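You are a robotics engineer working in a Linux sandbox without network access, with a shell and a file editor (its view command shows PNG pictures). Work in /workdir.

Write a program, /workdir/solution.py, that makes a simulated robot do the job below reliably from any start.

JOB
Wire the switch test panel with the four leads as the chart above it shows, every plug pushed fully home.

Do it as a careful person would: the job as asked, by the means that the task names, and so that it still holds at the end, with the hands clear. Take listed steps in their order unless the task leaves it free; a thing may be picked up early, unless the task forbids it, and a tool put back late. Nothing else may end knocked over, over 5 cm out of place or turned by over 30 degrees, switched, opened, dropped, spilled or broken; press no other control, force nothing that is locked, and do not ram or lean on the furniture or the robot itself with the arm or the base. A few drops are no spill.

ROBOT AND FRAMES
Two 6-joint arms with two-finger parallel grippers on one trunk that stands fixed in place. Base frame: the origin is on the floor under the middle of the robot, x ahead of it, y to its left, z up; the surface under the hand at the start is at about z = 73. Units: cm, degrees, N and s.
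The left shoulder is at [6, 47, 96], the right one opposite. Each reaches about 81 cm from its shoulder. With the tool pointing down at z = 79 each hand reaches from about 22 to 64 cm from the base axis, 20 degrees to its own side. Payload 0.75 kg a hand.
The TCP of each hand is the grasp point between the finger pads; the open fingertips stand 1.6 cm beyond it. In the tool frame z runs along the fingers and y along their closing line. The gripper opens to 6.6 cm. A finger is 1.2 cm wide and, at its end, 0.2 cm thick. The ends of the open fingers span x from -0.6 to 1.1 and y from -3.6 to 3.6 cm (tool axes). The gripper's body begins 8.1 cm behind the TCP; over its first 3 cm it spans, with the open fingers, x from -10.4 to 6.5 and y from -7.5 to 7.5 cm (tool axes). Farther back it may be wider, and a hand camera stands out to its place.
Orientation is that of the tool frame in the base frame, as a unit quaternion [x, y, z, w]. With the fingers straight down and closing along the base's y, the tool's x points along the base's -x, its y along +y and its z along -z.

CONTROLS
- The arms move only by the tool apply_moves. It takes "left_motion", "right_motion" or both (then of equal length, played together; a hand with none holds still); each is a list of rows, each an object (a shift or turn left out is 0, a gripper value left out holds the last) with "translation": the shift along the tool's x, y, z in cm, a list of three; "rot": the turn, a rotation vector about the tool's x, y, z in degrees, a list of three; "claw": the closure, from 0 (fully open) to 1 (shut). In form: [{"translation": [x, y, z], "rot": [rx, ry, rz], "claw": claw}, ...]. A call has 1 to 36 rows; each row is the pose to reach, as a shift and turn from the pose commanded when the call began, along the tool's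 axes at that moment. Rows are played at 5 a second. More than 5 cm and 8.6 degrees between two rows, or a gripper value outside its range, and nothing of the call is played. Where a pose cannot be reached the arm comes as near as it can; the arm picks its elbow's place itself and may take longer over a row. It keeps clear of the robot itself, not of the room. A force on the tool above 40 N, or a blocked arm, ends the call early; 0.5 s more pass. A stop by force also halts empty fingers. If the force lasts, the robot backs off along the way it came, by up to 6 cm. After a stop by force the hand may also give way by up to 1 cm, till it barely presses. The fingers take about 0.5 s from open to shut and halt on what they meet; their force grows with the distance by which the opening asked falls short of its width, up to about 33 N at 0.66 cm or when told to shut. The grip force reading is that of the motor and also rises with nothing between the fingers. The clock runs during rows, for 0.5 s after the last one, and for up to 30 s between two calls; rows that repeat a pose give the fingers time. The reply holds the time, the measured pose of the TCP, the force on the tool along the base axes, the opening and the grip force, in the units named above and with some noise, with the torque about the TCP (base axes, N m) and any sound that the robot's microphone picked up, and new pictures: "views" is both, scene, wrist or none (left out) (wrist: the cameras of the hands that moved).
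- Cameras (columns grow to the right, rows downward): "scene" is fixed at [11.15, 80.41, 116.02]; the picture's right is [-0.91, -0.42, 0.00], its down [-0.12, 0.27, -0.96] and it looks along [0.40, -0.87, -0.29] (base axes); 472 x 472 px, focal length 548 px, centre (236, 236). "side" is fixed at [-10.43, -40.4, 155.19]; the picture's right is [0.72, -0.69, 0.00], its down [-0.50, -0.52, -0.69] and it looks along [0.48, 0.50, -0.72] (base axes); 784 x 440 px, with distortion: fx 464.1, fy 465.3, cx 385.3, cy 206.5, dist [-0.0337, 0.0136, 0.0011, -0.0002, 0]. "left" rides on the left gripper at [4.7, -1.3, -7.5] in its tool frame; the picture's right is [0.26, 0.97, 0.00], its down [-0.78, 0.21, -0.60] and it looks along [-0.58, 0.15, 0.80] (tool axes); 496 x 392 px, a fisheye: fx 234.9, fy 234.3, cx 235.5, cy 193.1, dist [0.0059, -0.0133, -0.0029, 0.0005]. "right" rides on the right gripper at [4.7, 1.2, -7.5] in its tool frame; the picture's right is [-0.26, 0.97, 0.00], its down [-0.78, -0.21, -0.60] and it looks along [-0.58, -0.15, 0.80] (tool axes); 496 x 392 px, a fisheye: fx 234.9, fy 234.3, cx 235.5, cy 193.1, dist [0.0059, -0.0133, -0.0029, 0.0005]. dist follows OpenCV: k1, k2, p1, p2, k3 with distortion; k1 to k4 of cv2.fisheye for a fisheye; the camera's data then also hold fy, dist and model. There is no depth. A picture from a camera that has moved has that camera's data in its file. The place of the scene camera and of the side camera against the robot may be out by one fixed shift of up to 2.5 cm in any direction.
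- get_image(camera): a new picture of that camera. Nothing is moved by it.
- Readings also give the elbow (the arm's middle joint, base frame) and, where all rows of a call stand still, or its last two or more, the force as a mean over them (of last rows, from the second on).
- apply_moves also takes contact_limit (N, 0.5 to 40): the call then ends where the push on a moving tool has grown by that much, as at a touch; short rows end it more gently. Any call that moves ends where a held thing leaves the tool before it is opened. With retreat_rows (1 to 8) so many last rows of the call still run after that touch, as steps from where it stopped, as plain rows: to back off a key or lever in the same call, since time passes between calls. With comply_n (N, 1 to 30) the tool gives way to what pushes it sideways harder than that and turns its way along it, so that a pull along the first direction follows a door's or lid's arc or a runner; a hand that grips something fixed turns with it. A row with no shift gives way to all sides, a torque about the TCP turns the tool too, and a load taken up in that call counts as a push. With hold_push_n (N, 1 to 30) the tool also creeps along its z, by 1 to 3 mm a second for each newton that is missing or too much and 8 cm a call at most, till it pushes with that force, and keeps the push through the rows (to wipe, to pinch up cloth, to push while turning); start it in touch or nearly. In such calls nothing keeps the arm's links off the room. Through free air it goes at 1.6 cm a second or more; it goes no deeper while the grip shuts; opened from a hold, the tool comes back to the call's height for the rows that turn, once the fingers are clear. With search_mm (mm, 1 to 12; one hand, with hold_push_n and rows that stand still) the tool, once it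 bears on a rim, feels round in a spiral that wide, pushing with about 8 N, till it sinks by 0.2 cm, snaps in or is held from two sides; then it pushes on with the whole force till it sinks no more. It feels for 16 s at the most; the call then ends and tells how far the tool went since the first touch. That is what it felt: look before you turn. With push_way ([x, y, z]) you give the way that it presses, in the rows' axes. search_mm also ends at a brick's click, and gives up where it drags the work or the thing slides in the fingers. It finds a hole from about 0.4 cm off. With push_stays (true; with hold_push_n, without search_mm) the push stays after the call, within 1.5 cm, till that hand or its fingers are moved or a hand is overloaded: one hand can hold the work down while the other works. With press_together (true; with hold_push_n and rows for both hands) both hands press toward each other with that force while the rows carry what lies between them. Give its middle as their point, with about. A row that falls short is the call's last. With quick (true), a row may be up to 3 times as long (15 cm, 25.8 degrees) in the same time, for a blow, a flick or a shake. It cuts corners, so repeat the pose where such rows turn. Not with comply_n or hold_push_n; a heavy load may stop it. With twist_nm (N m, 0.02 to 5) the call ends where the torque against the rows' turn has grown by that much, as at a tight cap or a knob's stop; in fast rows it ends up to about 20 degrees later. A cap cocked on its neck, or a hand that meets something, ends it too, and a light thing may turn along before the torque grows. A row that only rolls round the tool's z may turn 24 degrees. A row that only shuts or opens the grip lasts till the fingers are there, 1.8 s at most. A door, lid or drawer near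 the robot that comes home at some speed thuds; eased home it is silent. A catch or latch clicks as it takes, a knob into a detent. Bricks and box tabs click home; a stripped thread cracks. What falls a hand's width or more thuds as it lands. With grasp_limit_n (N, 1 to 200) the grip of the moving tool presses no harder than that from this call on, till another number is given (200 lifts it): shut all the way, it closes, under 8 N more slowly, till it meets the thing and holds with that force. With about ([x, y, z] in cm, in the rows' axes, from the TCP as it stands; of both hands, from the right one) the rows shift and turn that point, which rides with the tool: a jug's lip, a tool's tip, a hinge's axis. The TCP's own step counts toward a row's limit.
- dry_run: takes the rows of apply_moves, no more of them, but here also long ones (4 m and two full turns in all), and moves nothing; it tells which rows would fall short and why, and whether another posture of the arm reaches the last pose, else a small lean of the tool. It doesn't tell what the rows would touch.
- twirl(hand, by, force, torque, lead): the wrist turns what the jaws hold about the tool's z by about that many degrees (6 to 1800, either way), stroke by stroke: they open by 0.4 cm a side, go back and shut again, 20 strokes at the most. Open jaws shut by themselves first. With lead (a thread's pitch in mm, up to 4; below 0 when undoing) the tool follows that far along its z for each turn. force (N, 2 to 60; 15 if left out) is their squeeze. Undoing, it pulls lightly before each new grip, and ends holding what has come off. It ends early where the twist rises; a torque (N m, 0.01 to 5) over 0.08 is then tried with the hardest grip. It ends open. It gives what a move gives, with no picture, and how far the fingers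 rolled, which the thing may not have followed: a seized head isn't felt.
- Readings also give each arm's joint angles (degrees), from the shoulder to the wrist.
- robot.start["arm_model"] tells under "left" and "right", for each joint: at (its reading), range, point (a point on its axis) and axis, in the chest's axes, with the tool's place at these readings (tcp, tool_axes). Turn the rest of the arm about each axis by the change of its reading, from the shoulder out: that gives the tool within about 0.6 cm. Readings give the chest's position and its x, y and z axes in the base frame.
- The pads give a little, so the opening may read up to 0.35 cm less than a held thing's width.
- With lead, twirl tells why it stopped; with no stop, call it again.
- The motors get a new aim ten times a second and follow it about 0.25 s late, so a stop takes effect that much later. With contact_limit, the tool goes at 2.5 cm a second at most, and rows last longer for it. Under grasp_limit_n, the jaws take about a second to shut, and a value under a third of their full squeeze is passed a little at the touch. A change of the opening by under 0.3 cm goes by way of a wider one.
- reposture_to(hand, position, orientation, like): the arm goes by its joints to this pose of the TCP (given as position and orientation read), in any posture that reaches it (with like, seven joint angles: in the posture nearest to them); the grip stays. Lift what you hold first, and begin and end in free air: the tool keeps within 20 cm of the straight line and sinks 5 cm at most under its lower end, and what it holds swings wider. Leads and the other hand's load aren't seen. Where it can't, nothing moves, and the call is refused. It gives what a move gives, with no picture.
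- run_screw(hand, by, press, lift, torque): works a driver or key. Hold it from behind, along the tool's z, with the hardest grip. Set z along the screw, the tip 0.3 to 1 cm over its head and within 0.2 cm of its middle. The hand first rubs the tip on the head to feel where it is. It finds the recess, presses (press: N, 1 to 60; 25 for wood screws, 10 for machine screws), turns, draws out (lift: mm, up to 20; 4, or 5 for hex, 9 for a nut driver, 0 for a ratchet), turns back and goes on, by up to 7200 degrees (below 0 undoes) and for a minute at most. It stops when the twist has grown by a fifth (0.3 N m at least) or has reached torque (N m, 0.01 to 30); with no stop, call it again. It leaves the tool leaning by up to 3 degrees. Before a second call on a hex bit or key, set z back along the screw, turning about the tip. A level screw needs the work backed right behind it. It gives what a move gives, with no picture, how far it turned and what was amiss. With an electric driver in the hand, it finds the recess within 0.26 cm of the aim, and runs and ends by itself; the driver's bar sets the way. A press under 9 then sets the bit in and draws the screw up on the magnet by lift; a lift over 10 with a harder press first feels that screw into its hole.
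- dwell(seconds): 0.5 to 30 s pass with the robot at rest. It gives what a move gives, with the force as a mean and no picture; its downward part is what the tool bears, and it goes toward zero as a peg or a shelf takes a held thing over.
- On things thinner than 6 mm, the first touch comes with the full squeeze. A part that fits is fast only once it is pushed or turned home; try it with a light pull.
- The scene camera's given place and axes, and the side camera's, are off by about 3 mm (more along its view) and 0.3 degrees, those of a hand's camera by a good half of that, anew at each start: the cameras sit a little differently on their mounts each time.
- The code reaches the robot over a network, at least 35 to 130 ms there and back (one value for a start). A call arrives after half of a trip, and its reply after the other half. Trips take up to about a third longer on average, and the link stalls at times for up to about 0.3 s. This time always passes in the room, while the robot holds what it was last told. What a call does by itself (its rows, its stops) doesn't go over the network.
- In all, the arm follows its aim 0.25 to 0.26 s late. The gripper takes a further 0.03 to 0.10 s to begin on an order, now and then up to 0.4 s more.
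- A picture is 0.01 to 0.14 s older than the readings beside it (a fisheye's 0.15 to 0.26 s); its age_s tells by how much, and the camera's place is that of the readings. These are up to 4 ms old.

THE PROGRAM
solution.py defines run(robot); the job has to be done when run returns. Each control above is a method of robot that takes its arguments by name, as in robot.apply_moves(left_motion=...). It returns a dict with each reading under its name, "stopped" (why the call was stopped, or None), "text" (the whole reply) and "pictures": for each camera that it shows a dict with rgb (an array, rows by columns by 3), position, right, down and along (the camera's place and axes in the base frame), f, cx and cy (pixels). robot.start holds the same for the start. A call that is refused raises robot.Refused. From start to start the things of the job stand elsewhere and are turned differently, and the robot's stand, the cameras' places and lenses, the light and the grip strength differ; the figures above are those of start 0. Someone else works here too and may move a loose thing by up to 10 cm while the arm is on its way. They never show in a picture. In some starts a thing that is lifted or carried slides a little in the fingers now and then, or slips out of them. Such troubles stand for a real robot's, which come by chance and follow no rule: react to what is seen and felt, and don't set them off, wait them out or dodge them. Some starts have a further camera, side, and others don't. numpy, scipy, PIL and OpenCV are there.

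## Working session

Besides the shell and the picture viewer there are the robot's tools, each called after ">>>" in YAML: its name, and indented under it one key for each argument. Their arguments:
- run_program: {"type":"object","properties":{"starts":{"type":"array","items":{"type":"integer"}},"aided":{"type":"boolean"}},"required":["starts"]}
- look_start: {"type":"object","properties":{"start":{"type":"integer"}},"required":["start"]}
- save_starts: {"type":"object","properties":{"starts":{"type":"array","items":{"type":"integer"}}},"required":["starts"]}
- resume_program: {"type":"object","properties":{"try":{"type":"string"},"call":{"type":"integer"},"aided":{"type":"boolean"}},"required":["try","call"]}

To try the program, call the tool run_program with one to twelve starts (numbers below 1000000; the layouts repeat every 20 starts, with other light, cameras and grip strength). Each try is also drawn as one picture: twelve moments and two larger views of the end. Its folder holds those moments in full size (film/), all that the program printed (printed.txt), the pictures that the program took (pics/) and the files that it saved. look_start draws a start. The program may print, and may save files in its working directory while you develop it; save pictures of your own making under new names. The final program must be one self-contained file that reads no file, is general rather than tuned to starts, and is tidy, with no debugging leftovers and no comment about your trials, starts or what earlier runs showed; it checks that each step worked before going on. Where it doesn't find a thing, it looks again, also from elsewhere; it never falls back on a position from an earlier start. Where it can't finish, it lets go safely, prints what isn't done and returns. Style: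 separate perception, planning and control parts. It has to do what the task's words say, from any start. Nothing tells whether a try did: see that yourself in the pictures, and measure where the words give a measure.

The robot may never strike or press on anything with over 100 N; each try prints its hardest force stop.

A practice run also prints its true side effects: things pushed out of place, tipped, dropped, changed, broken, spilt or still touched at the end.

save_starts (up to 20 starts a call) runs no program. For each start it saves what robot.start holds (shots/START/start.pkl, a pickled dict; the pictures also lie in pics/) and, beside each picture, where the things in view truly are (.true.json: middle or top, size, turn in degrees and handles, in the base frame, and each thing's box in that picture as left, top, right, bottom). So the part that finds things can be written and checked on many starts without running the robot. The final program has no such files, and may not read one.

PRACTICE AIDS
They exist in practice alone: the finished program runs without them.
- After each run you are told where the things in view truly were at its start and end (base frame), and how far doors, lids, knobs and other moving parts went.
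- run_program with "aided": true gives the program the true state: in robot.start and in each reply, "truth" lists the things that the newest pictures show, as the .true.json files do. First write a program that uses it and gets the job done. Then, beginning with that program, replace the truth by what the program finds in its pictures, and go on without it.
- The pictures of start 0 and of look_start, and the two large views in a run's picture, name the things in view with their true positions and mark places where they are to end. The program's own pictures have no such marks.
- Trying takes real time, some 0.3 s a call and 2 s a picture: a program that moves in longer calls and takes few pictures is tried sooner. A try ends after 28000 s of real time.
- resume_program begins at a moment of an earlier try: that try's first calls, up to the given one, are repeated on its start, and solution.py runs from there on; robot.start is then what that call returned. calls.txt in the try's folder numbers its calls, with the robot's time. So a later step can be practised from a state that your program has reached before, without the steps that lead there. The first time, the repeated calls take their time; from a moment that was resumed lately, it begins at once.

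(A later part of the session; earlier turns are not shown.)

>>> run_program:
  starts: [0]
  aided: true

```text
start 0: the program ran to its end; ended at 34 s after 21 calls; force stops 0; side effects: none; picture: runs/002_start0/film.png
truly, at the start (base frame, cm): red test lead middle [31.7, -7.7, 73.3]; red plug middle [42.5, -7.8, 73.6], turned -109.0 degrees; red plug middle [40.3, -14.3, 73.6], turned -109.0 degrees; yellow test lead middle [36.2, 24.8, 73.3]; yellow plug middle [44.8, 31.3, 73.6], turned -71.0 degrees; yellow plug middle [47.0, 24.9, 73.6], turned -71.0 degrees; blue test lead middle [32.5, -28.1, 73.3]; blue plug middle [40.9, -21.3, 73.6], turned -69.0 degrees; blue plug middle [43.3, -27.7, 73.6], turned -69.0 degrees; black test lead middle [24.2, -1.1, 73.3]; black plug middle [32.1, 6.1, 73.6], turned -65.0 degrees; black plug middle [35.0, 0.1, 73.6], turned -68.0 degrees
truly, at the end (base frame, cm): red test lead middle [31.7, -7.7, 73.3]; red plug middle [42.5, -7.8, 73.6], turned -109.0 degrees; red plug middle [40.3, -14.3, 73.6], turned -109.0 degrees; yellow test lead middle [36.2, 24.8, 73.3]; yellow plug middle [44.8, 31.3, 73.6], turned -71.0 degrees; yellow plug middle [47.0, 24.9, 73.6], turned -71.0 degrees; blue test lead middle [32.5, -28.1, 73.3]; blue plug middle [40.9, -21.3, 73.6], turned -69.0 degrees; blue plug middle [43.3, -27.7, 73.6], turned -69.0 degrees; black test lead middle [24.2, -1.1, 73.3]; black plug middle [32.1, 6.1, 73.6], turned -65.0 degrees; black plug middle [35.0, 0.1, 73.6], turned -68.0 degrees
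ion: [0.0, 0.993, 0.114, -0.008]
left_wrist_force: [0.2, -1.0, -6.2]
left_torque: [-0.14, -0.27, -0.04]
left_width: 6.55
left_gripper_force: 0.1
left_joint angles: [47.2, 0.4, 0.0, 99.8, -8.1, 90.2, 47.9]
left_elbow: [10.56, 42.61, 125.98]
right_position: [34.16, -19.97, 94.57]
right_orientation: [-0.001, 0.986, -0.006, 0.167]
right_wrist_force: [9.4, 9.6, 0.1]
right_torque: [-0.26, 0.28, -0.13]
right_width: 6.62
right_gripper_force: 0.0
right_joint angles: [51.6, 2.7, 0.0, 111.4, -18.7, 55.6, 60.7]
right_elbow: [10.42, -41.07, 125.48]
right joints allow a turn about the tool's z of: [110.0, -230.0]
chest position: [0.0, -0.01, 95.99]
chest axes: [[1.0, 0.0, 0.0], [0.0, 1.0, 0.0], [0.0, 0.0, 1.0]]
dict_keys(['stopped', 'text', 'clock', 'left_position', 'left_orientation', 'left_wrist_force', 'left_torque', 'left_width', 'left_gripper_force', 'left_joint angles', 'left_elbow', 'right_position', 'right_orientation', 'right_wrist_force', 'right_torque', 'right_width', 'right_gripper_force', 'right_joint angles', 'right_elbow', "right joints allow a turn about the tool's z of", 'chest position', 'chest axes', 'truth', 'pictures'])
taken
v1 right cmd [ 35. -20.  88.] err [0.31 0.2  0.81] [ 1.05 -0.54 -0.43] F [1.6, 2.7, 5.0] w 6.62 None [60.9, 8.8, 0.0, 128.1, -70.3, 41.1, 116.8]
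v2 right cmd [ 36. -10.  83.] err [ 0.1  -0.25  0.33] [ 0.24 -0.03 -0.27] F [-3.1, -11.5, 3.4] w 6.62 None [66.5, 28.7, 0.0, 108.5, -67.2, 44.7, 118.0]
v3 right cmd [ 42. -10.  80.] err [-0.1  -0.08  0.37] [ 0.07 -0.03 -0.47] F [-7.7, -10.3, 4.7] w 6.62 None [59.5, 36.5, 0.0, 100.9, -70.4, 40.4, 115.6]
v4 right cmd [ 42. -20.  80.] err [-0.08  0.08 -0.7 ] [-0.78  0.59 -0.2 ] F [6.7, 9.6, -8.6] w 6.62 None [51.2, 28.9, 0.0, 120.4, -90.5, 33.4, 132.0]
v5 right cmd [ 42. -20.  80.] err [-0.12  0.03 -0.71] [-0.38  0.44 -0.28] F [4.9, 7.9, -8.7] w 1.32 None [51.2, 28.9, 0.0, 120.7, -91.3, 33.4, 133.2]
v6 right cmd [ 42. -20.  80.] err [ 0.04  0.21 -0.56] [-12.9    0.86  -0.17] F [6.0, 8.5, -9.5] w 6.57 None [46.3, 26.7, 0.0, 127.2, -126.1, 26.7, 174.7]
v7 right cmd [38. -5. 88.] err [ 0.17  1.31 -3.  ] [-12.02  -0.1   -0.51] F [-5.8, -13.9, 1.5] w 6.57 None [65.6, 33.7, 0.0, 92.8, -56.0, 43.7, 80.3]
away right cmd [ 30. -30. 100.] err [0.02 4.67 1.08] [-12.97   0.69   0.  ] F [1.6, 2.7, -5.7] w 6.57 None [47.1, 0.5, 0.0, 99.9, -8.2, 89.8, 47.8]
left hand would fall short: row 1 (row 1: the arm is stretched; short by 43.2 cm and 0.0 degrees; no clear posture reaches the last pose from here)
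```

```bash
cd /workdir; ls runs/002_start0 runs/002_start0/pics | head -40; grep -v '^left_\|^right_\|^chest' runs/002_start0/printed.txt | cut -c1-260; cat runs/002_start0/calls.txt | cut -c1-200 | head -8
```

```text
runs/002_start0:
calls.txt
film
film.png
log.pkl
pics
printed.txt
solution.py

runs/002_start0/pics:
000_left.json
000_left.png
000_right.json
000_right.png
000_scene.json
000_scene.png
000_side.json
000_side.png
001_left.json
001_left.png
002_left.json
002_left.png
003_left.json
003_left.png
004_left.json
004_left.png
006_left.json
006_left.png
006_scene.json
006_scene.png
007_left.json
007_left.png
008_left.json
008_left.png
009_left.json
009_left.png
010_left.json
010_left.png
013_right.json
013_right.png
v0 left cmd [34. 20. 95.] err [ 0.   -0.14 -0.47] [0.48 0.66 0.55] F [8.1, -10.6, 1.2] w 6.6 None [52.0, 2.7, 0.0, 111.6, -19.0, 55.6, 61.8]
clock: 1.9
left joints allow a turn about the tool's z of: [230.0, -110.0]
dict_keys(['stopped', 'text', 'clock', 'left_position', 'left_orientation', 'left_wrist_force', 'left_torque', 'left_width', 'left_gripper_force', 'left_joint angles', 'left_elbow', 'right_position', 'right_orientation', 'right_wrist_force', 'right_torque', 'r
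taken
v1 left cmd [35. 20. 88.] err [ 0.16 -0.24  0.7 ] [-0.84 -0.28  0.52] F [2.5, -2.0, 4.9] w 6.6 None [61.1, 9.0, 0.0, 128.1, -70.0, 41.3, 116.7]
v2 left cmd [36. 10. 83.] err [0.06 0.17 0.39] [-0.09 -0.03  0.21] F [-3.2, 11.3, 2.4] w 6.6 None [66.6, 28.8, 0.0, 108.1, -66.8, 45.0, 117.5]
v3 left cmd [42. 10. 80.] err [-0.07  0.19  0.38] [0.08 0.08 0.41] F [-6.6, 10.2, 5.3] w 6.6 None [59.4, 36.4, 0.0, 101.0, -70.3, 40.4, 115.3]
v4 left cmd [42. 20. 80.] err [-0.1  -0.01 -0.69] [0.93 0.69 0.14] F [5.6, -8.7, -7.4] w 6.6 None [51.2, 28.9, 0.0, 120.5, -90.4, 33.5, 131.9]
v5 left cmd [42. 20. 80.] err [-0.1   0.08 -0.69] [0.79 0.69 0.2 ] F [5.4, -7.7, -8.3] w 1.26 None [51.1, 28.8, 0.0, 120.6, -90.5, 33.4, 131.9]
v6 left cmd [42. 20. 80.] err [-0.04 -0.16 -0.57] [12.69  0.84  0.09] F [5.6, -9.0, -9.3] w 6.55 None [46.3, 26.7, 0.0, 127.5, -126.9, 26.8, 175.4]
v7 left cmd [38.  5. 88.] err [ 0.15 -1.33 -3.07] [12.29 -0.26  0.39] F [-4.7, 11.8, 1.6] w 6.55 None [65.7, 33.9, 0.0, 92.7, -56.1, 43.9, 80.2]
away left cmd [ 30.  30. 100.] err [-0.1  -4.61  1.14] [13.21  1.03  0.  ] F [-0.7, 0.7, -7.5] w 6.55 None [47.2, 0.4, 0.0, 99.9, -8.1, 90.1, 47.9]
v0 right cmd [ 34. -20.  95.] err [ 0.16  0.03 -0.43] [-0.7   0.77 -0.01] F [9.4, 9.6, 0.1] w 6.62 None [51.6, 2.7, 0.0, 111.4, -18.7, 55.6, 60.7]
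clock: 18.3
right joints allow a turn about the tool's z of: [110.0, -230.0]
dict_keys(['stopped', 'text', 'clock', 'left_position', 'left_orientation', 'left_wrist_force', 'left_torque', 'left_width', 'left_gripper_force', 'left_joint angles', 'left_elbow', 'right_position', 'right_orientation', 'right_wrist_force', 'right_torque', 'r
taken
v1 right cmd [ 35. -20.  88.] err [0.31 0.2  0.81] [ 1.05 -0.54 -0.43] F [1.6, 2.7, 5.0] w 6.62 None [60.9, 8.8, 0.0, 128.1, -70.3, 41.1, 116.8]
v2 right cmd [ 36. -10.  83.] err [ 0.1  -0.25  0.33] [ 0.24 -0.03 -0.27] F [-3.1, -11.5, 3.4] w 6.62 None [66.5, 28.7, 0.0, 108.5, -67.2, 44.7, 118.0]
v3 right cmd [ 42. -10.  80.] err [-0.1  -0.08  0.37] [ 0.07 -0.03 -0.47] F [-7.7, -10.3, 4.7] w 6.62 None [59.5, 36.5, 0.0, 100.9, -70.4, 40.4, 115.6]
v4 right cmd [ 42. -20.  80.] err [-0.08  0.08 -0.7 ] [-0.78  0.59 -0.2 ] F [6.7, 9.6, -8.6] w 6.62 None [51.2, 28.9, 0.0, 120.4, -90.5, 33.4, 132.0]
v5 right cmd [ 42. -20.  80.] err [-0.12  0.03 -0.71] [-0.38  0.44 -0.28] F [4.9, 7.9, -8.7] w 1.32 None [51.2, 28.9, 0.0, 120.7, -91.3, 33.4, 133.2]
v6 right cmd [ 42. -20.  80.] err [ 0.04  0.21 -0.56] [-12.9    0.86  -0.17] F [6.0, 8.5, -9.5] w 6.57 None [46.3, 26.7, 0.0, 127.2, -126.1, 26.7, 174.7]
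v7 right cmd [38. -5. 88.] err [ 0.17  1.31 -3.  ] [-12.02  -0.1   -0.51] F [-5.8, -13.9, 1.5] w 6.57 None [65.6, 33.7, 0.0, 92.8, -56.0, 43.7, 80.3]
away right cmd [ 30. -30. 100.] err [0.02 4.67 1.08] [-12.97   0.69   0.  ] F [1.6, 2.7, -5.7] w 6.57 None [47.1, 0.5, 0.0, 99.9, -8.2, 89.8, 47.8]
left hand would fall short: row 1 (row 1: the arm is stretched; short by 43.2 cm and 0.0 degrees; no clear posture reaches the last pose from here)
1 1.9 s apply_moves
2 2.0 s get_image
3 3.7 s apply_moves
4 5.3 s apply_moves
5 6.8 s apply_moves
6 8.4 s apply_moves
7 10.2 s apply_moves
8 11.6 s apply_moves
```

```bash
cd /workdir; cat > tmp/show.py <<'E'
import pickle,cv2,numpy as np,sys
def grid(ims,n,out,k=1.0):
    ims=[cv2.resize(i,None,fx=k,fy=k,interpolation=cv2.INTER_CUBIC if k>1 else cv2.INTER_AREA) for i in ims]
    h=max(i.shape[0] for i in ims); w=max(i.shape[1] for i in ims)
    o=np.zeros((h*((len(ims)+n-1)//n),w*min(n,len(ims)),3),np.uint8)
    for j,i in enumerate(ims): o[j//n*h:j//n*h+i.shape[0],j%n*w:j%n*w+i.shape[1]]=i
    cv2.imwrite(out,o)
if __name__=='__main__':
    LOG=pickle.load(open(sys.argv[1]+'/log.pkl','rb')); want=sys.argv[2].split(','); n=int(sys.argv[3]); k=float(sys.argv[4])
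    ims=[]
    for tag,side,p,R,r in LOG:
        for c,pic in r['pictures'].items():
            if f'{tag}:{c}' in want or tag in want:
                im=pic['rgb'][:,:,::-1]
                im=(im[::-1,::-1] if c in('left','right') else im).copy()
                cv2.putText(im,tag+c[0],(5,20),0,.6,(0,0,255),1); ims.append(im)
    grid(ims,n,'tmp/z.png',k)
E
python3 tmp/show.py runs/002_start0 v0:left,v1:left,v2:left,v3:left,v4:left,v5:left,v3:scene,v3:right,v4:right 3 1.2; python3 - <<'E'
import pickle
LOG=pickle.load(open('/workdir/runs/002_start0/log.pkl','rb'))
print([l for l in LOG if l[0]=='v6'][0][4]['text'])
print([l for l in LOG if l[0]=='v6'][0][4].keys())
E
```

```text
clock: 11.6
left_position: [41.96, 19.84, 79.43]
left_orientation: [-0.06, 0.916, -0.138, 0.372]
left_wrist_force: [5.6, -9.0, -9.3]
left_torque: [-0.02, -0.25, 0.18]
left_width: 6.55
left_gripper_force: 0.1
left_joint angles: [46.3, 26.7, 0.0, 127.5, -126.9, 26.8, 175.4]
left_elbow: [18.94, 33.61, 120.3]
left hand out of reach, approached as far as the arm can: row 4 (row 4: joint 6 at its end (1 is at the shoulder); short by 0.1 cm and 6.0 degrees)
right_position: [32.55, -14.05, 105.53]
right_orientation: [-0.001, 1.0, -0.004, -0.004]
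right_wrist_force: [-0.8, -1.1, -0.5]
right_torque: [0.08, -0.02, -0.03]
right_width: 6.62
right_gripper_force: 0.0
right_joint angles: [51.1, 13.0, 0.0, 73.9, 0.1, 93.7, 51.0]
right_elbow: [13.84, -37.23, 123.8]
left joints allow a turn about the tool's z of: [350.0, 0.0]
chest position: [0.0, -0.01, 95.99]
chest axes: [[1.0, 0.0, 0.0], [0.0, 1.0, 0.0], [0.0, 0.0, 1.0]]
dict_keys(['stopped', 'text', 'clock', 'left_position', 'left_orientation', 'left_wrist_force', 'left_torque', 'left_width', 'left_gripper_force', 'left_joint angles', 'left_elbow', 'left hand out of reach, approached as far as the arm can', 'right_position', 'right_orientation', 'right_wrist_force', 'right_torque', 'right_width', 'right_gripper_force', 'right_joint angles', 'right_elbow', "left joints allow a turn about the tool's z of", 'chest position', 'chest axes', 'truth', 'pictures'])
```

View /workdir/tmp/z.png

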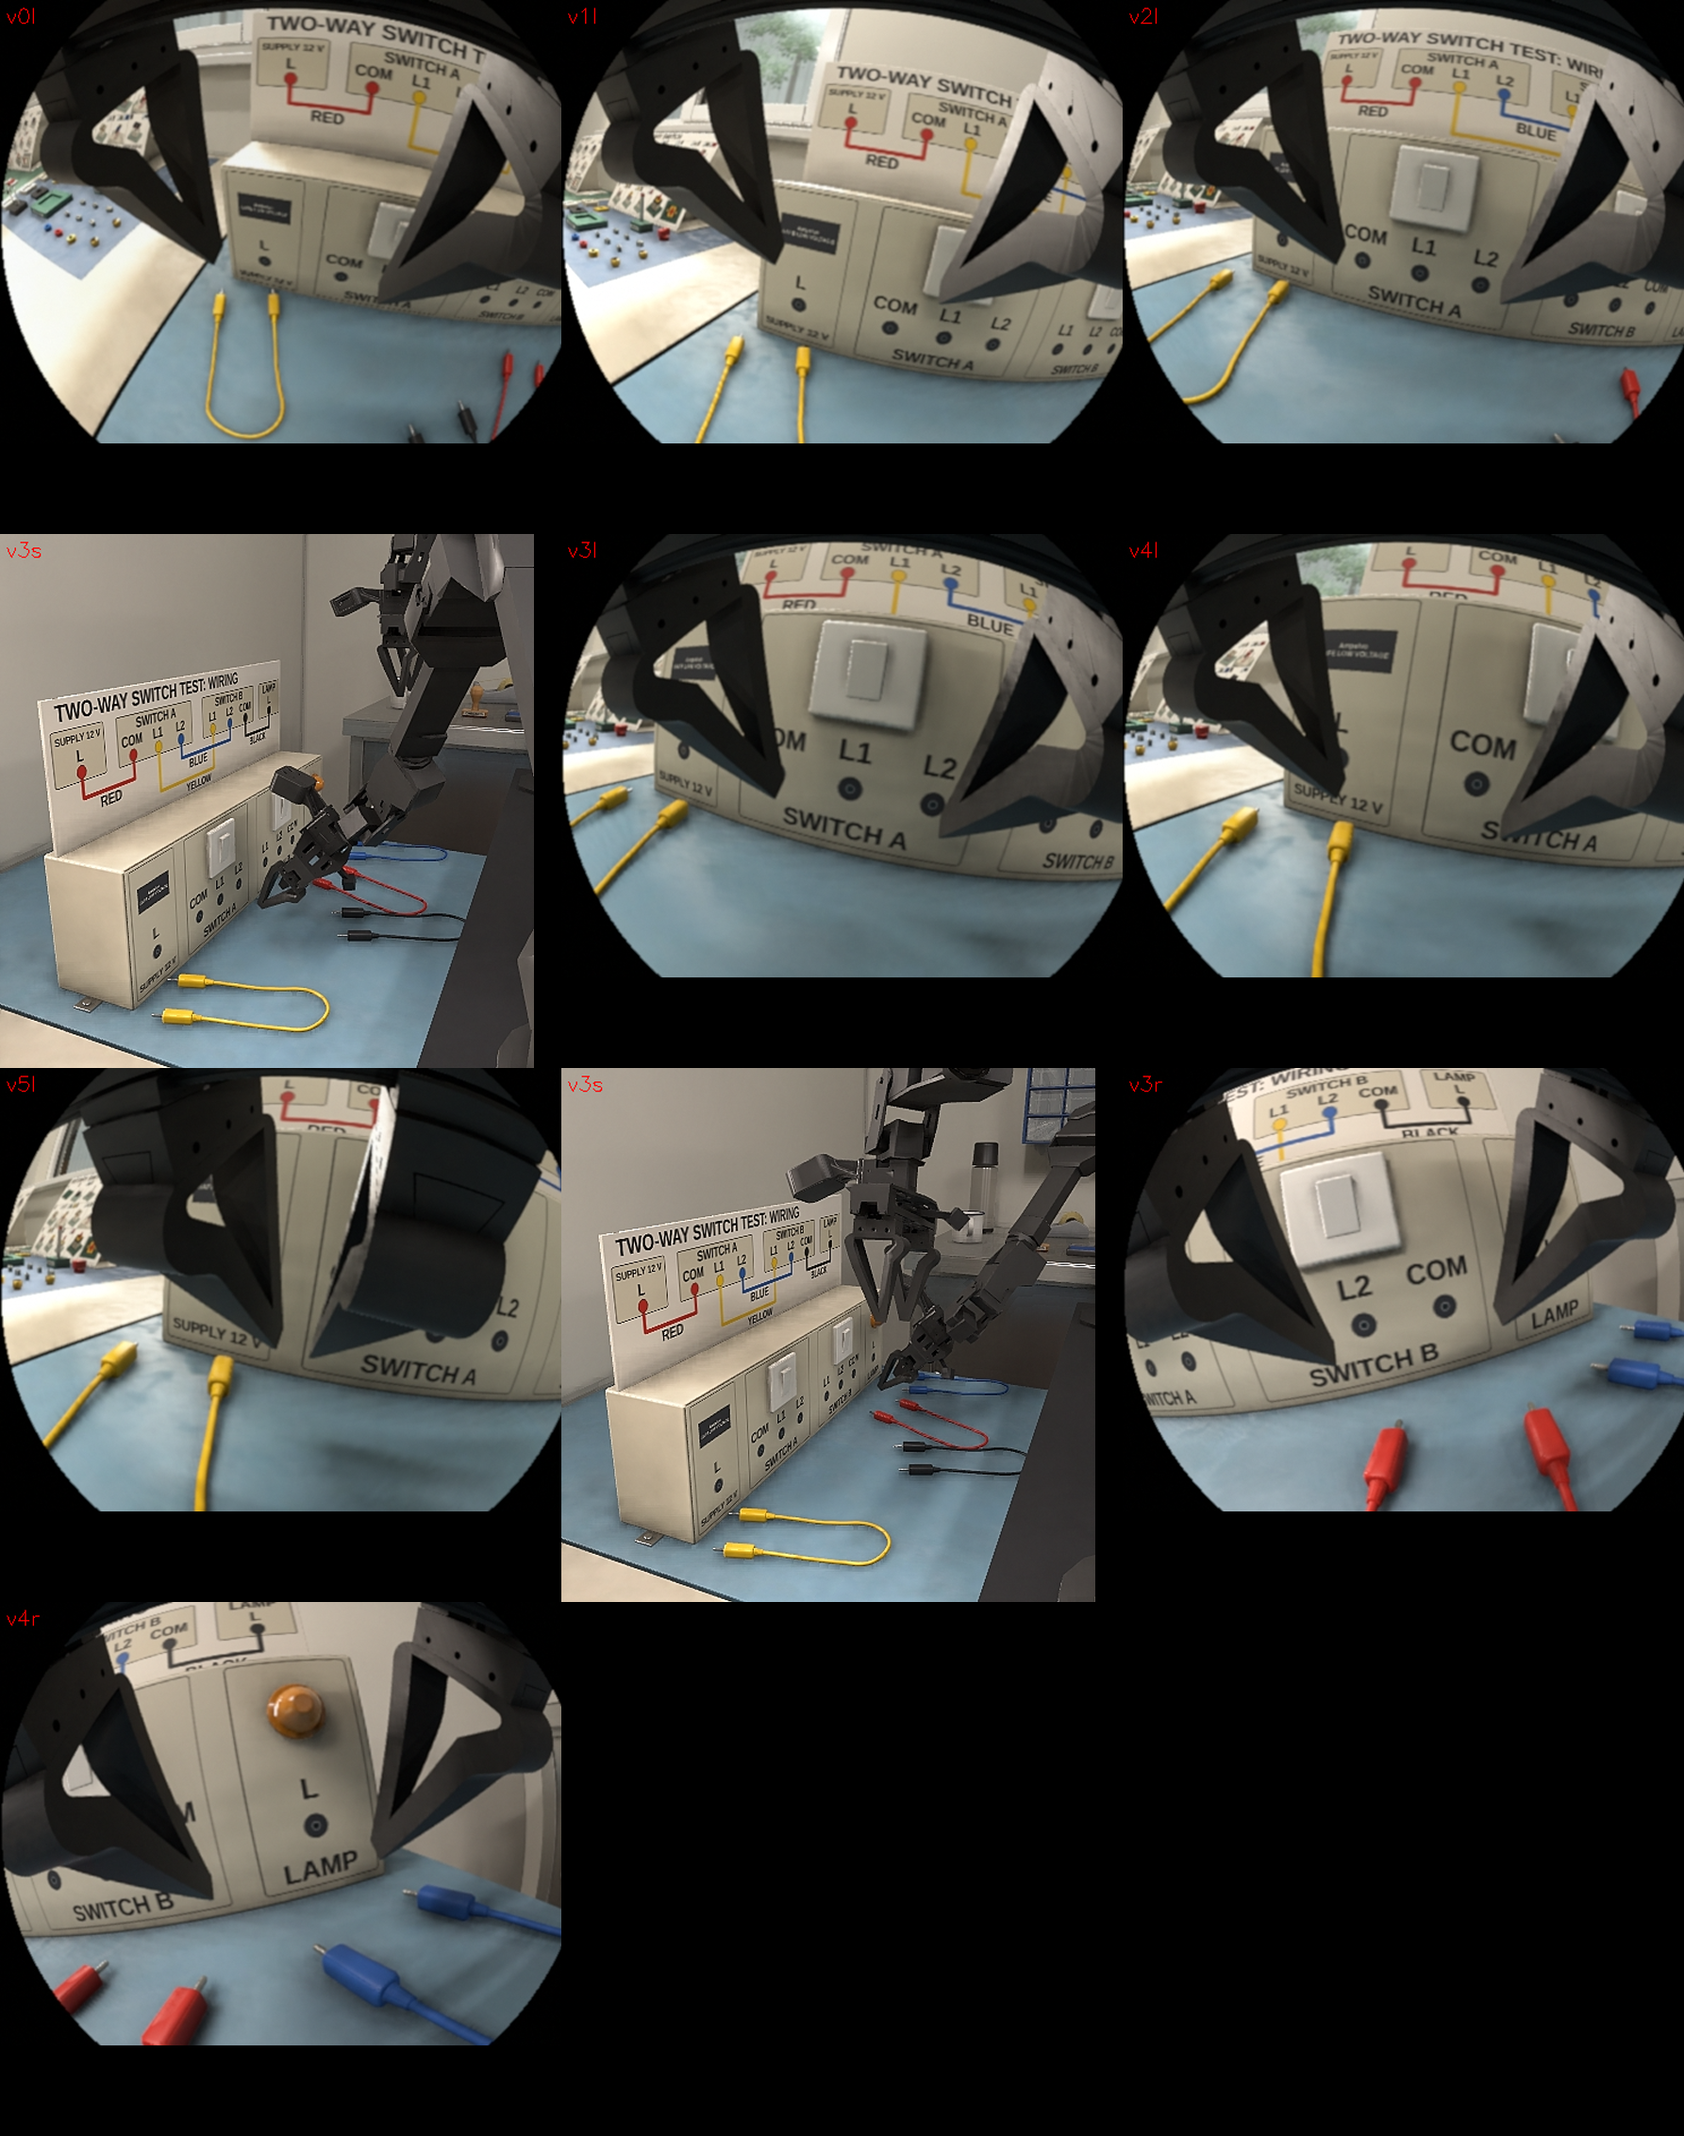

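```bash
cd /workdir; mkdir -p src; cat > tmp/cam0.py <<'E'
import numpy as np,cv2,pickle
from scipy.spatial.transform import Rotation as Rot
np.set_printoptions(precision=2,suppress=True,linewidth=200)
class Cam:
    def __init__(s,pic):
        s.pic=pic; s.rgb=pic['rgb']; s.p=np.array(pic['position'],float)
        s.R=Rot.from_matrix(np.column_stack([pic['right'],pic['down'],pic['along']])).as_matrix()
        s.f=np.array([pic['f'],pic.get('fy',pic['f'])]); s.c=np.array([pic['cx'],pic['cy']]); s.model=pic.get('model'); s.k=pic.get('dist')
    def projc(s,q):
        if s.model=='fisheye':
            r=np.hypot(q[...,0],q[...,1])+1e-12; t=np.arctan2(r,q[...,2]); t2=t*t; k=s.k
            return q[...,:2]*(t*(1+t2*(k[0]+t2*(k[1]+t2*(k[2]+t2*k[3]))))/r)[...,None]*s.f+s.c
        x=q[...,:2]/q[...,2:]
        if s.model=='radial':
            k=s.k; r2=(x**2).sum(-1); a,b=x[...,0],x[...,1]; g=1+r2*(k[0]+r2*(k[1]+r2*k[4]))
            x=np.stack([a*g+2*k[2]*a*b+k[3]*(r2+2*a*a),b*g+k[2]*(r2+2*b*b)+2*k[3]*a*b],-1)
        return x*s.f+s.c
    def proj(s,P): return s.projc((np.asarray(P,float)-s.p)@s.R)
    def rays(s,uv):
        x=(np.asarray(uv,float)-s.c)/s.f
        if s.model=='fisheye':
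            td=np.linalg.norm(x,axis=-1)+1e-12; t=td.copy(); k=s.k
            for _ in range(8): t2=t*t; t=td/(1+t2*(k[0]+t2*(k[1]+t2*(k[2]+t2*k[3]))))
            q=np.concatenate([x*(np.sin(t)/td)[...,None],np.cos(t)[...,None]],-1)
        else:
            q=np.concatenate([x,np.ones(x.shape[:-1]+(1,))],-1)
            for _ in range(6): q[...,:2]+=(uv-s.projc(q))/s.f
            q/=np.linalg.norm(q,axis=-1,keepdims=True)
        return q@s.R.T
    def warp(s,P,img=None):
        uv=s.proj(P).astype(np.float32)
        return cv2.remap(s.rgb if img is None else img,uv[...,0],uv[...,1],cv2.INTER_CUBIC)
def facegrid(x=0,k=20,y0=32,y1=-32,z0=19,z1=-2):
    Y,Z=np.meshgrid(y0-np.arange(int((y0-y1)*k))/k,z0-np.arange(int((z0-z1)*k))/k)
    return np.stack([np.full_like(Y,x),Y,Z],-1)
E
cat > tmp/r1.py <<'E'
from cam0 import *
from show import grid
LOG=pickle.load(open('/workdir/runs/002_start0/log.pkl','rb'))
ims=[]
for tag,side,p,R,r in LOG:
    if tag in('v1','v2','v3','v7'):
        c=Cam(r['pictures'][side]); c.p-=[50.5,1.25,73]
        im=c.warp(facegrid(k=12))[:,:,::-1].copy()
        for y in(25,15.5,10,4.5):
            for sg in(1,-1): cv2.circle(im,(int((32-sg*y)*12),int((19-4.7)*12)),3,(0,0,255),1)
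        ims.append(im)
grid(ims,2,'tmp/z.png')
E
python3 tmp/r1.py
```

```text
(no output)
```

View /workdir/tmp/z.png

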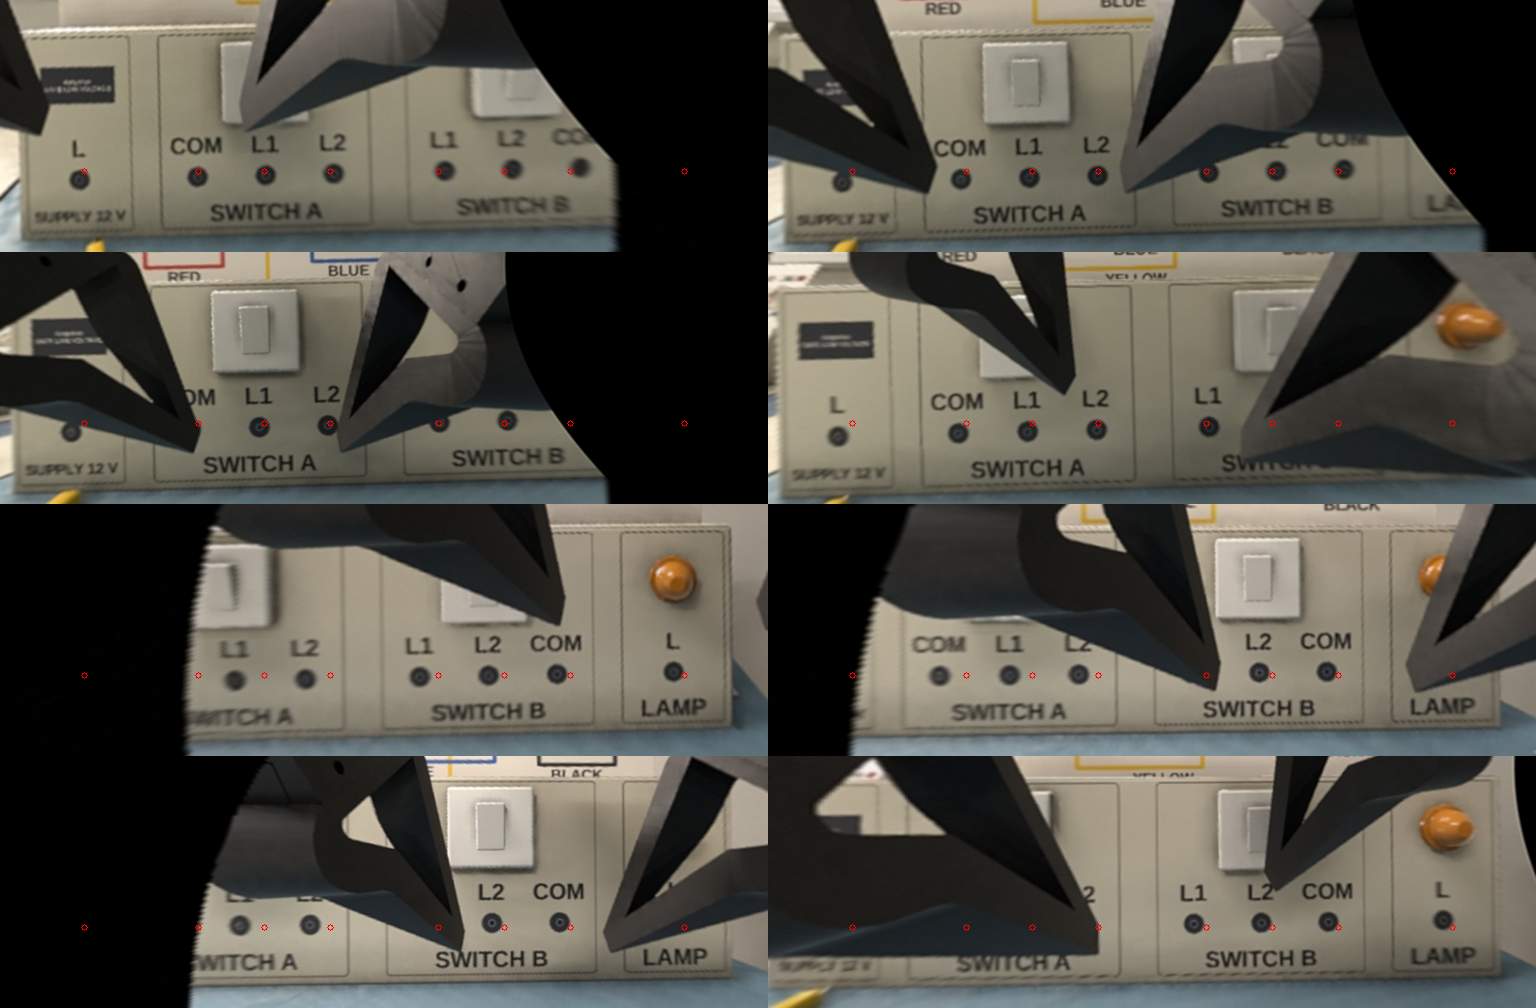

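```bash
cd /workdir; cat > tmp/ba.py <<'E'
from cam0 import *
from show import grid
from scipy.optimize import least_squares
LOG=pickle.load(open('/workdir/runs/002_start0/log.pkl','rb'))
K=15
G=facegrid(k=K)
SY=np.array([25,15.5,10,4.5,-4.5,-10,-15.5,-25.])
cams=[]
for tag,side,p,R,r in LOG:
    if tag in('v0','v1','v2','v3','v4','v5','v6','v7'):
        c=Cam(r['pictures'][side]); c.p-=[50.5,1.25,73]; c.p0=c.p.copy(); c.R0=c.R.copy(); c.tag=tag+side; c.g=cv2.cvtColor(c.rgb,cv2.COLOR_RGB2GRAY).astype(np.float32); cams.append(c)
def setp(c,x): c.p=c.p0+x[:3]; c.R=Rot.from_rotvec(x[3:]).as_matrix()@c.R0
def sub(m):
    j,i=np.unravel_index(m.argmax(),m.shape)
    if not(0<j<m.shape[0]-1 and 0<i<m.shape[1]-1): return None
    f=lambda a,b,c:0.5*(a-c)/(a-2*b+c)
    return np.array([i+f(*m[j,i-1:i+2]),j+f(*m[j-1:j+2,i])]),m[j,i]
px=lambda y,z:np.array([(32-y)*K,(19-z)*K]); yz=lambda q:np.array([0,32-q[0]/K,19-q[1]/K])
T=np.hypot(*np.mgrid[-18:19,-18:19])/K; T=cv2.GaussianBlur((T>0.85).astype(np.float32),(0,0),1.5)
for c in cams:
    im=c.warp(G,c.g); m=cv2.matchTemplate(im,T,cv2.TM_CCOEFF_NORMED); ob=[]
    for y in SY:
        q=px(y,4.7).astype(int)-18; w=38; x0=max(q[0]-w,0); s=sub(m[q[1]-w:q[1]+w,x0:q[0]+w])
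        if s and s[1]>0.8: ob.append((np.array([0,y,4.7]),c.proj(yz(s[0]+[x0,q[1]-w]+18))))
    def f(x):
        setp(c,x); return np.r_[np.concatenate([c.proj(P)-u for P,u in ob]),x[:3]/0.5,x[3:]/0.04]
    r=least_squares(f,np.zeros(6)); c.x=r.x; setp(c,r.x); print(c.tag,len(ob),r.x[:3],np.degrees(r.x[3:]),np.abs(r.fun[:-6]).max()); c.ob=ob
def hp(im):
    im=np.log(np.maximum(im,0)+8); return im
pts=[(y,4.7) for y in SY]+[(y,z) for y in np.arange(29,-29.5,-2.) for z in (1.4,7,16)]+[(y,12) for y in(27.5,22.5)]
h=22
for it in range(4):
    ims=[hp(c.warp(G,c.g)) for c in cams]
    obs=[];P=[]
    for (y,z) in pts:
        q=px(y,z).round().astype(int); w=14 if it==0 else 6
        if q[0]-h-w<0 or q[0]+h+w+1>G.shape[1]: continue
        best=None
        for a,ia in enumerate(ims):
            t=ia[q[1]-h:q[1]+h+1,q[0]-h:q[0]+h+1]
            if np.median(t)<4.3 or np.percentile(t,25)<4.0 and z!=4.7: continue
            gx,gy=np.gradient(cv2.GaussianBlur(t,(0,0),1.5)); ev=np.linalg.eigvalsh([[(gx*gx).mean(),(gx*gy).mean()],[(gx*gy).mean(),(gy*gy).mean()]])
            if ev[0]<5e-5: continue
            o=[]
            for b,ib in enumerate(ims):
                s=sub(cv2.matchTemplate(ib[q[1]-h-w:q[1]+h+w+1,q[0]-h-w:q[0]+h+w+1],t,cv2.TM_CCOEFF_NORMED))
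                if s and s[1]>0.85: o.append((b,cams[b].proj(yz(q+s[0]-w))))
            if best is None or len(o)>len(best): best=o
        if best and len(best)>=3:
            obs+=[(b,len(P),u) for b,u in best]; P.append(yz(q)[1:])
    P=np.array(P); n=len(cams); ci=np.array([o[0] for o in obs]); pi=np.array([o[1] for o in obs]); U=np.array([o[2] for o in obs])
    def f(x):
        Q=np.c_[np.zeros(len(P)),x[6*n:].reshape(-1,2)]; res=[]
        for b,c in enumerate(cams):
            setp(c,x[6*b:6*b+6]); res.append((c.proj(Q[pi[ci==b]])-U[ci==b]).ravel()); res.append(x[6*b:6*b+3]/10); res.append(x[6*b+3:6*b+6]/1)
            for Pp,u in c.ob:
                if abs(Pp[1])==25: res.append(c.proj(Pp)-u)
        return np.concatenate(res)
    r=least_squares(f,np.r_[np.concatenate([c.x for c in cams]),P.ravel()],loss='soft_l1',f_scale=0.3,max_nfev=25,x_scale='jac'); f(r.x)
    print(it,len(P),len(obs),np.median(np.abs(r.fun)),np.percentile(np.abs(r.fun),90))
    for b,c in enumerate(cams): c.x=r.x[6*b:6*b+6]
for c in cams:
    print(c.tag,c.x[:3],np.degrees(c.x[3:]),[tuple((c.p+c.rays(u)*(-c.p[0]/c.rays(u)[0]))[1:].round(2).tolist()) for P_,u in c.ob])
pickle.dump([(c.pic,c.p,c.R,c.tag) for c in cams],open('/workdir/tmp/ba.pkl','wb'))
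G=facegrid(k=25); S=np.array([c.warp(G) for c in cams]).astype(np.float32); g=S.mean(-1)
wt=np.array([(cv2.erode(cv2.dilate(a,np.ones((55,55))),np.ones((85,85)))>95)/np.linalg.norm(G-c.p,axis=-1)**6 for a,c in zip(g,cams)])
M=(S*wt[...,None]).sum(0)/(wt.sum(0)[...,None]+1e-20)
cv2.imwrite('/workdir/tmp/z.png',M[:,:,::-1]); np.save('/workdir/tmp/mos.npy',M)
E
python3 tmp/ba.py
```

```text
v0left 5 [ 0.34 -0.31 -0.3 ] [ 1.16 -0.2  -0.75] 0.275495238933928
v1left 8 [ 0.88  0.6  -0.42] [-0.69 -0.45 -1.17] 9.390343941013796
v2left 5 [ 0.59 -0.23 -0.12] [ 1.4  -0.67 -0.28] 0.2500163271348015
v3left 3 [ 0.52 -0.36 -0.08] [ 1.08 -0.37 -0.14] 0.2669497615926275
v4left 1 [ 0.   -0.15  0.07] [-0.25 -0.44 -0.94] 0.04811514963748209
v5left 1 [ 0.    0.01 -0.03] [0.14 0.17 0.07] 0.007729510502940684
v6left 3 [ 0.59 -0.58 -0.04] [ 0.99 -0.67  0.13] 0.42500404601094033
v7left 5 [ 0.66 -0.07 -0.2 ] [ 1.17 -0.78 -0.61] 0.46625281418474174
v0right 4 [ 0.24 -0.07 -0.23] [-0.42  0.03 -1.67] 0.4136658824446613
v1right 6 [ 0.37 -0.36 -0.25] [ 0.26  0.41 -1.66] 0.4892782354688734
v2right 5 [ 0.34 -0.36 -0.18] [ 0.07  0.56 -1.72] 0.5840936525891607
v3right 4 [ 0.36 -0.51 -0.24] [ 0.15  0.91 -1.61] 0.519176359216317
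v4right 2 [-0.43 -0.48 -0.04] [ 1.02  0.84 -0.75] 0.21618365452809485
v5right 2 [ 0.09 -0.39 -0.15] [-0.03  0.81 -2.29] 0.3389826026798346
v6right 3 [ 0.34 -0.32 -0.24] [-0.01  0.99 -2.12] 0.46171282576079875
v7right 4 [ 0.55 -0.61 -0.35] [ 0.28  0.72 -1.05] 0.5282514994095493
0 66 479 0.06213549887287684 0.29272907135550097
1 60 459 0.043525049950190464 0.2171304469697361
2 60 456 0.04477957172184688 0.23713175196883896
3 59 454 0.04105153824495744 0.2152666783332819
v0left [ 0.58 -0.43 -0.02] [ 1.28  0.43 -0.65] [(25.01, 4.7), (15.49, 4.73), (-4.51, 4.7), (-10.01, 4.71), (-15.52, 4.72)]
v1left [ 0.71 -0.34 -0.12] [ 1.29 -0.33 -0.19] [(24.99, 4.7), (15.5, 4.7), (10.0, 4.72), (4.51, 4.71), (-4.51, 4.71), (-10.01, 4.71), (-15.51, 4.71), (-23.71, 1.99)]
v2left [ 0.69 -0.23 -0.02] [ 1.4  -0.38 -0.33] [(15.49, 4.7), (9.99, 4.71), (4.49, 4.71), (-10.01, 4.71), (-15.51, 4.7)]
v3left [ 0.57 -0.35 -0.16] [ 1.44 -0.58 -0.28] [(10.0, 4.71), (4.51, 4.71), (-10.01, 4.59)]
v4left [ 0.78 -0.47 -0.25] [ 1.25 -1.08 -0.49] [(15.49, 4.7)]
v5left [ 0.76 -0.41 -0.14] [ 1.29 -0.58 -0.47] [(4.5, 4.7)]
v6left [ 0.81 -0.49 -0.16] [ 0.91 -0.94 -0.36] [(15.5, 4.71), (4.5, 4.71), (-4.52, 4.7)]
v7left [ 0.83 -0.22 -0.05] [ 1.33 -0.25 -0.33] [(25.01, 4.7), (15.5, 4.71), (9.99, 4.72), (4.49, 4.71), (-4.51, 4.69)]
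v0right [ 0.53 -0.64 -0.54] [ 0.28  0.   -1.01] [(9.97, 4.73), (4.49, 4.72), (-4.54, 4.7), (-25.0, 4.7)]
v1right [ 0.54 -0.69 -0.53] [ 0.61  0.05 -1.05] [(9.99, 4.73), (4.5, 4.71), (-4.51, 4.7), (-10.01, 4.71), (-15.51, 4.71), (-25.0, 4.71)]
v2right [ 0.6  -0.82 -0.48] [ 0.38  0.03 -0.74] [(15.5, 4.7), (9.99, 4.72), (4.51, 4.71), (-10.02, 4.71), (-15.5, 4.72)]
v3right [ 0.49 -0.8  -0.56] [ 0.38 -0.03 -0.82] [(10.0, 4.72), (4.5, 4.71), (-10.01, 4.71), (-15.5, 4.71)]
v4right [ 0.34 -1.09 -0.31] [1.14 0.47 0.45] [(9.39, 4.64), (-25.01, 4.72)]
v5right [ 0.38 -0.71 -0.62] [ 0.51 -0.29 -1.13] [(-4.51, 4.7), (-10.01, 4.7)]
v6right [ 0.49 -0.67 -0.47] [ 0.21  0.38 -1.17] [(-4.51, 4.69), (-10.01, 4.7), (-25.0, 4.7)]
v7right [ 0.41 -0.86 -0.68] [ 0.56 -0.24 -0.6 ] [(-4.51, 4.71), (-10.01, 4.73), (-15.51, 4.71), (-24.99, 4.69)][ WARN:0@54.617] global loadsave.cpp:1063 imwrite_ Unsupported depth image for selected encoder is fallbacked to CV_8U.
```

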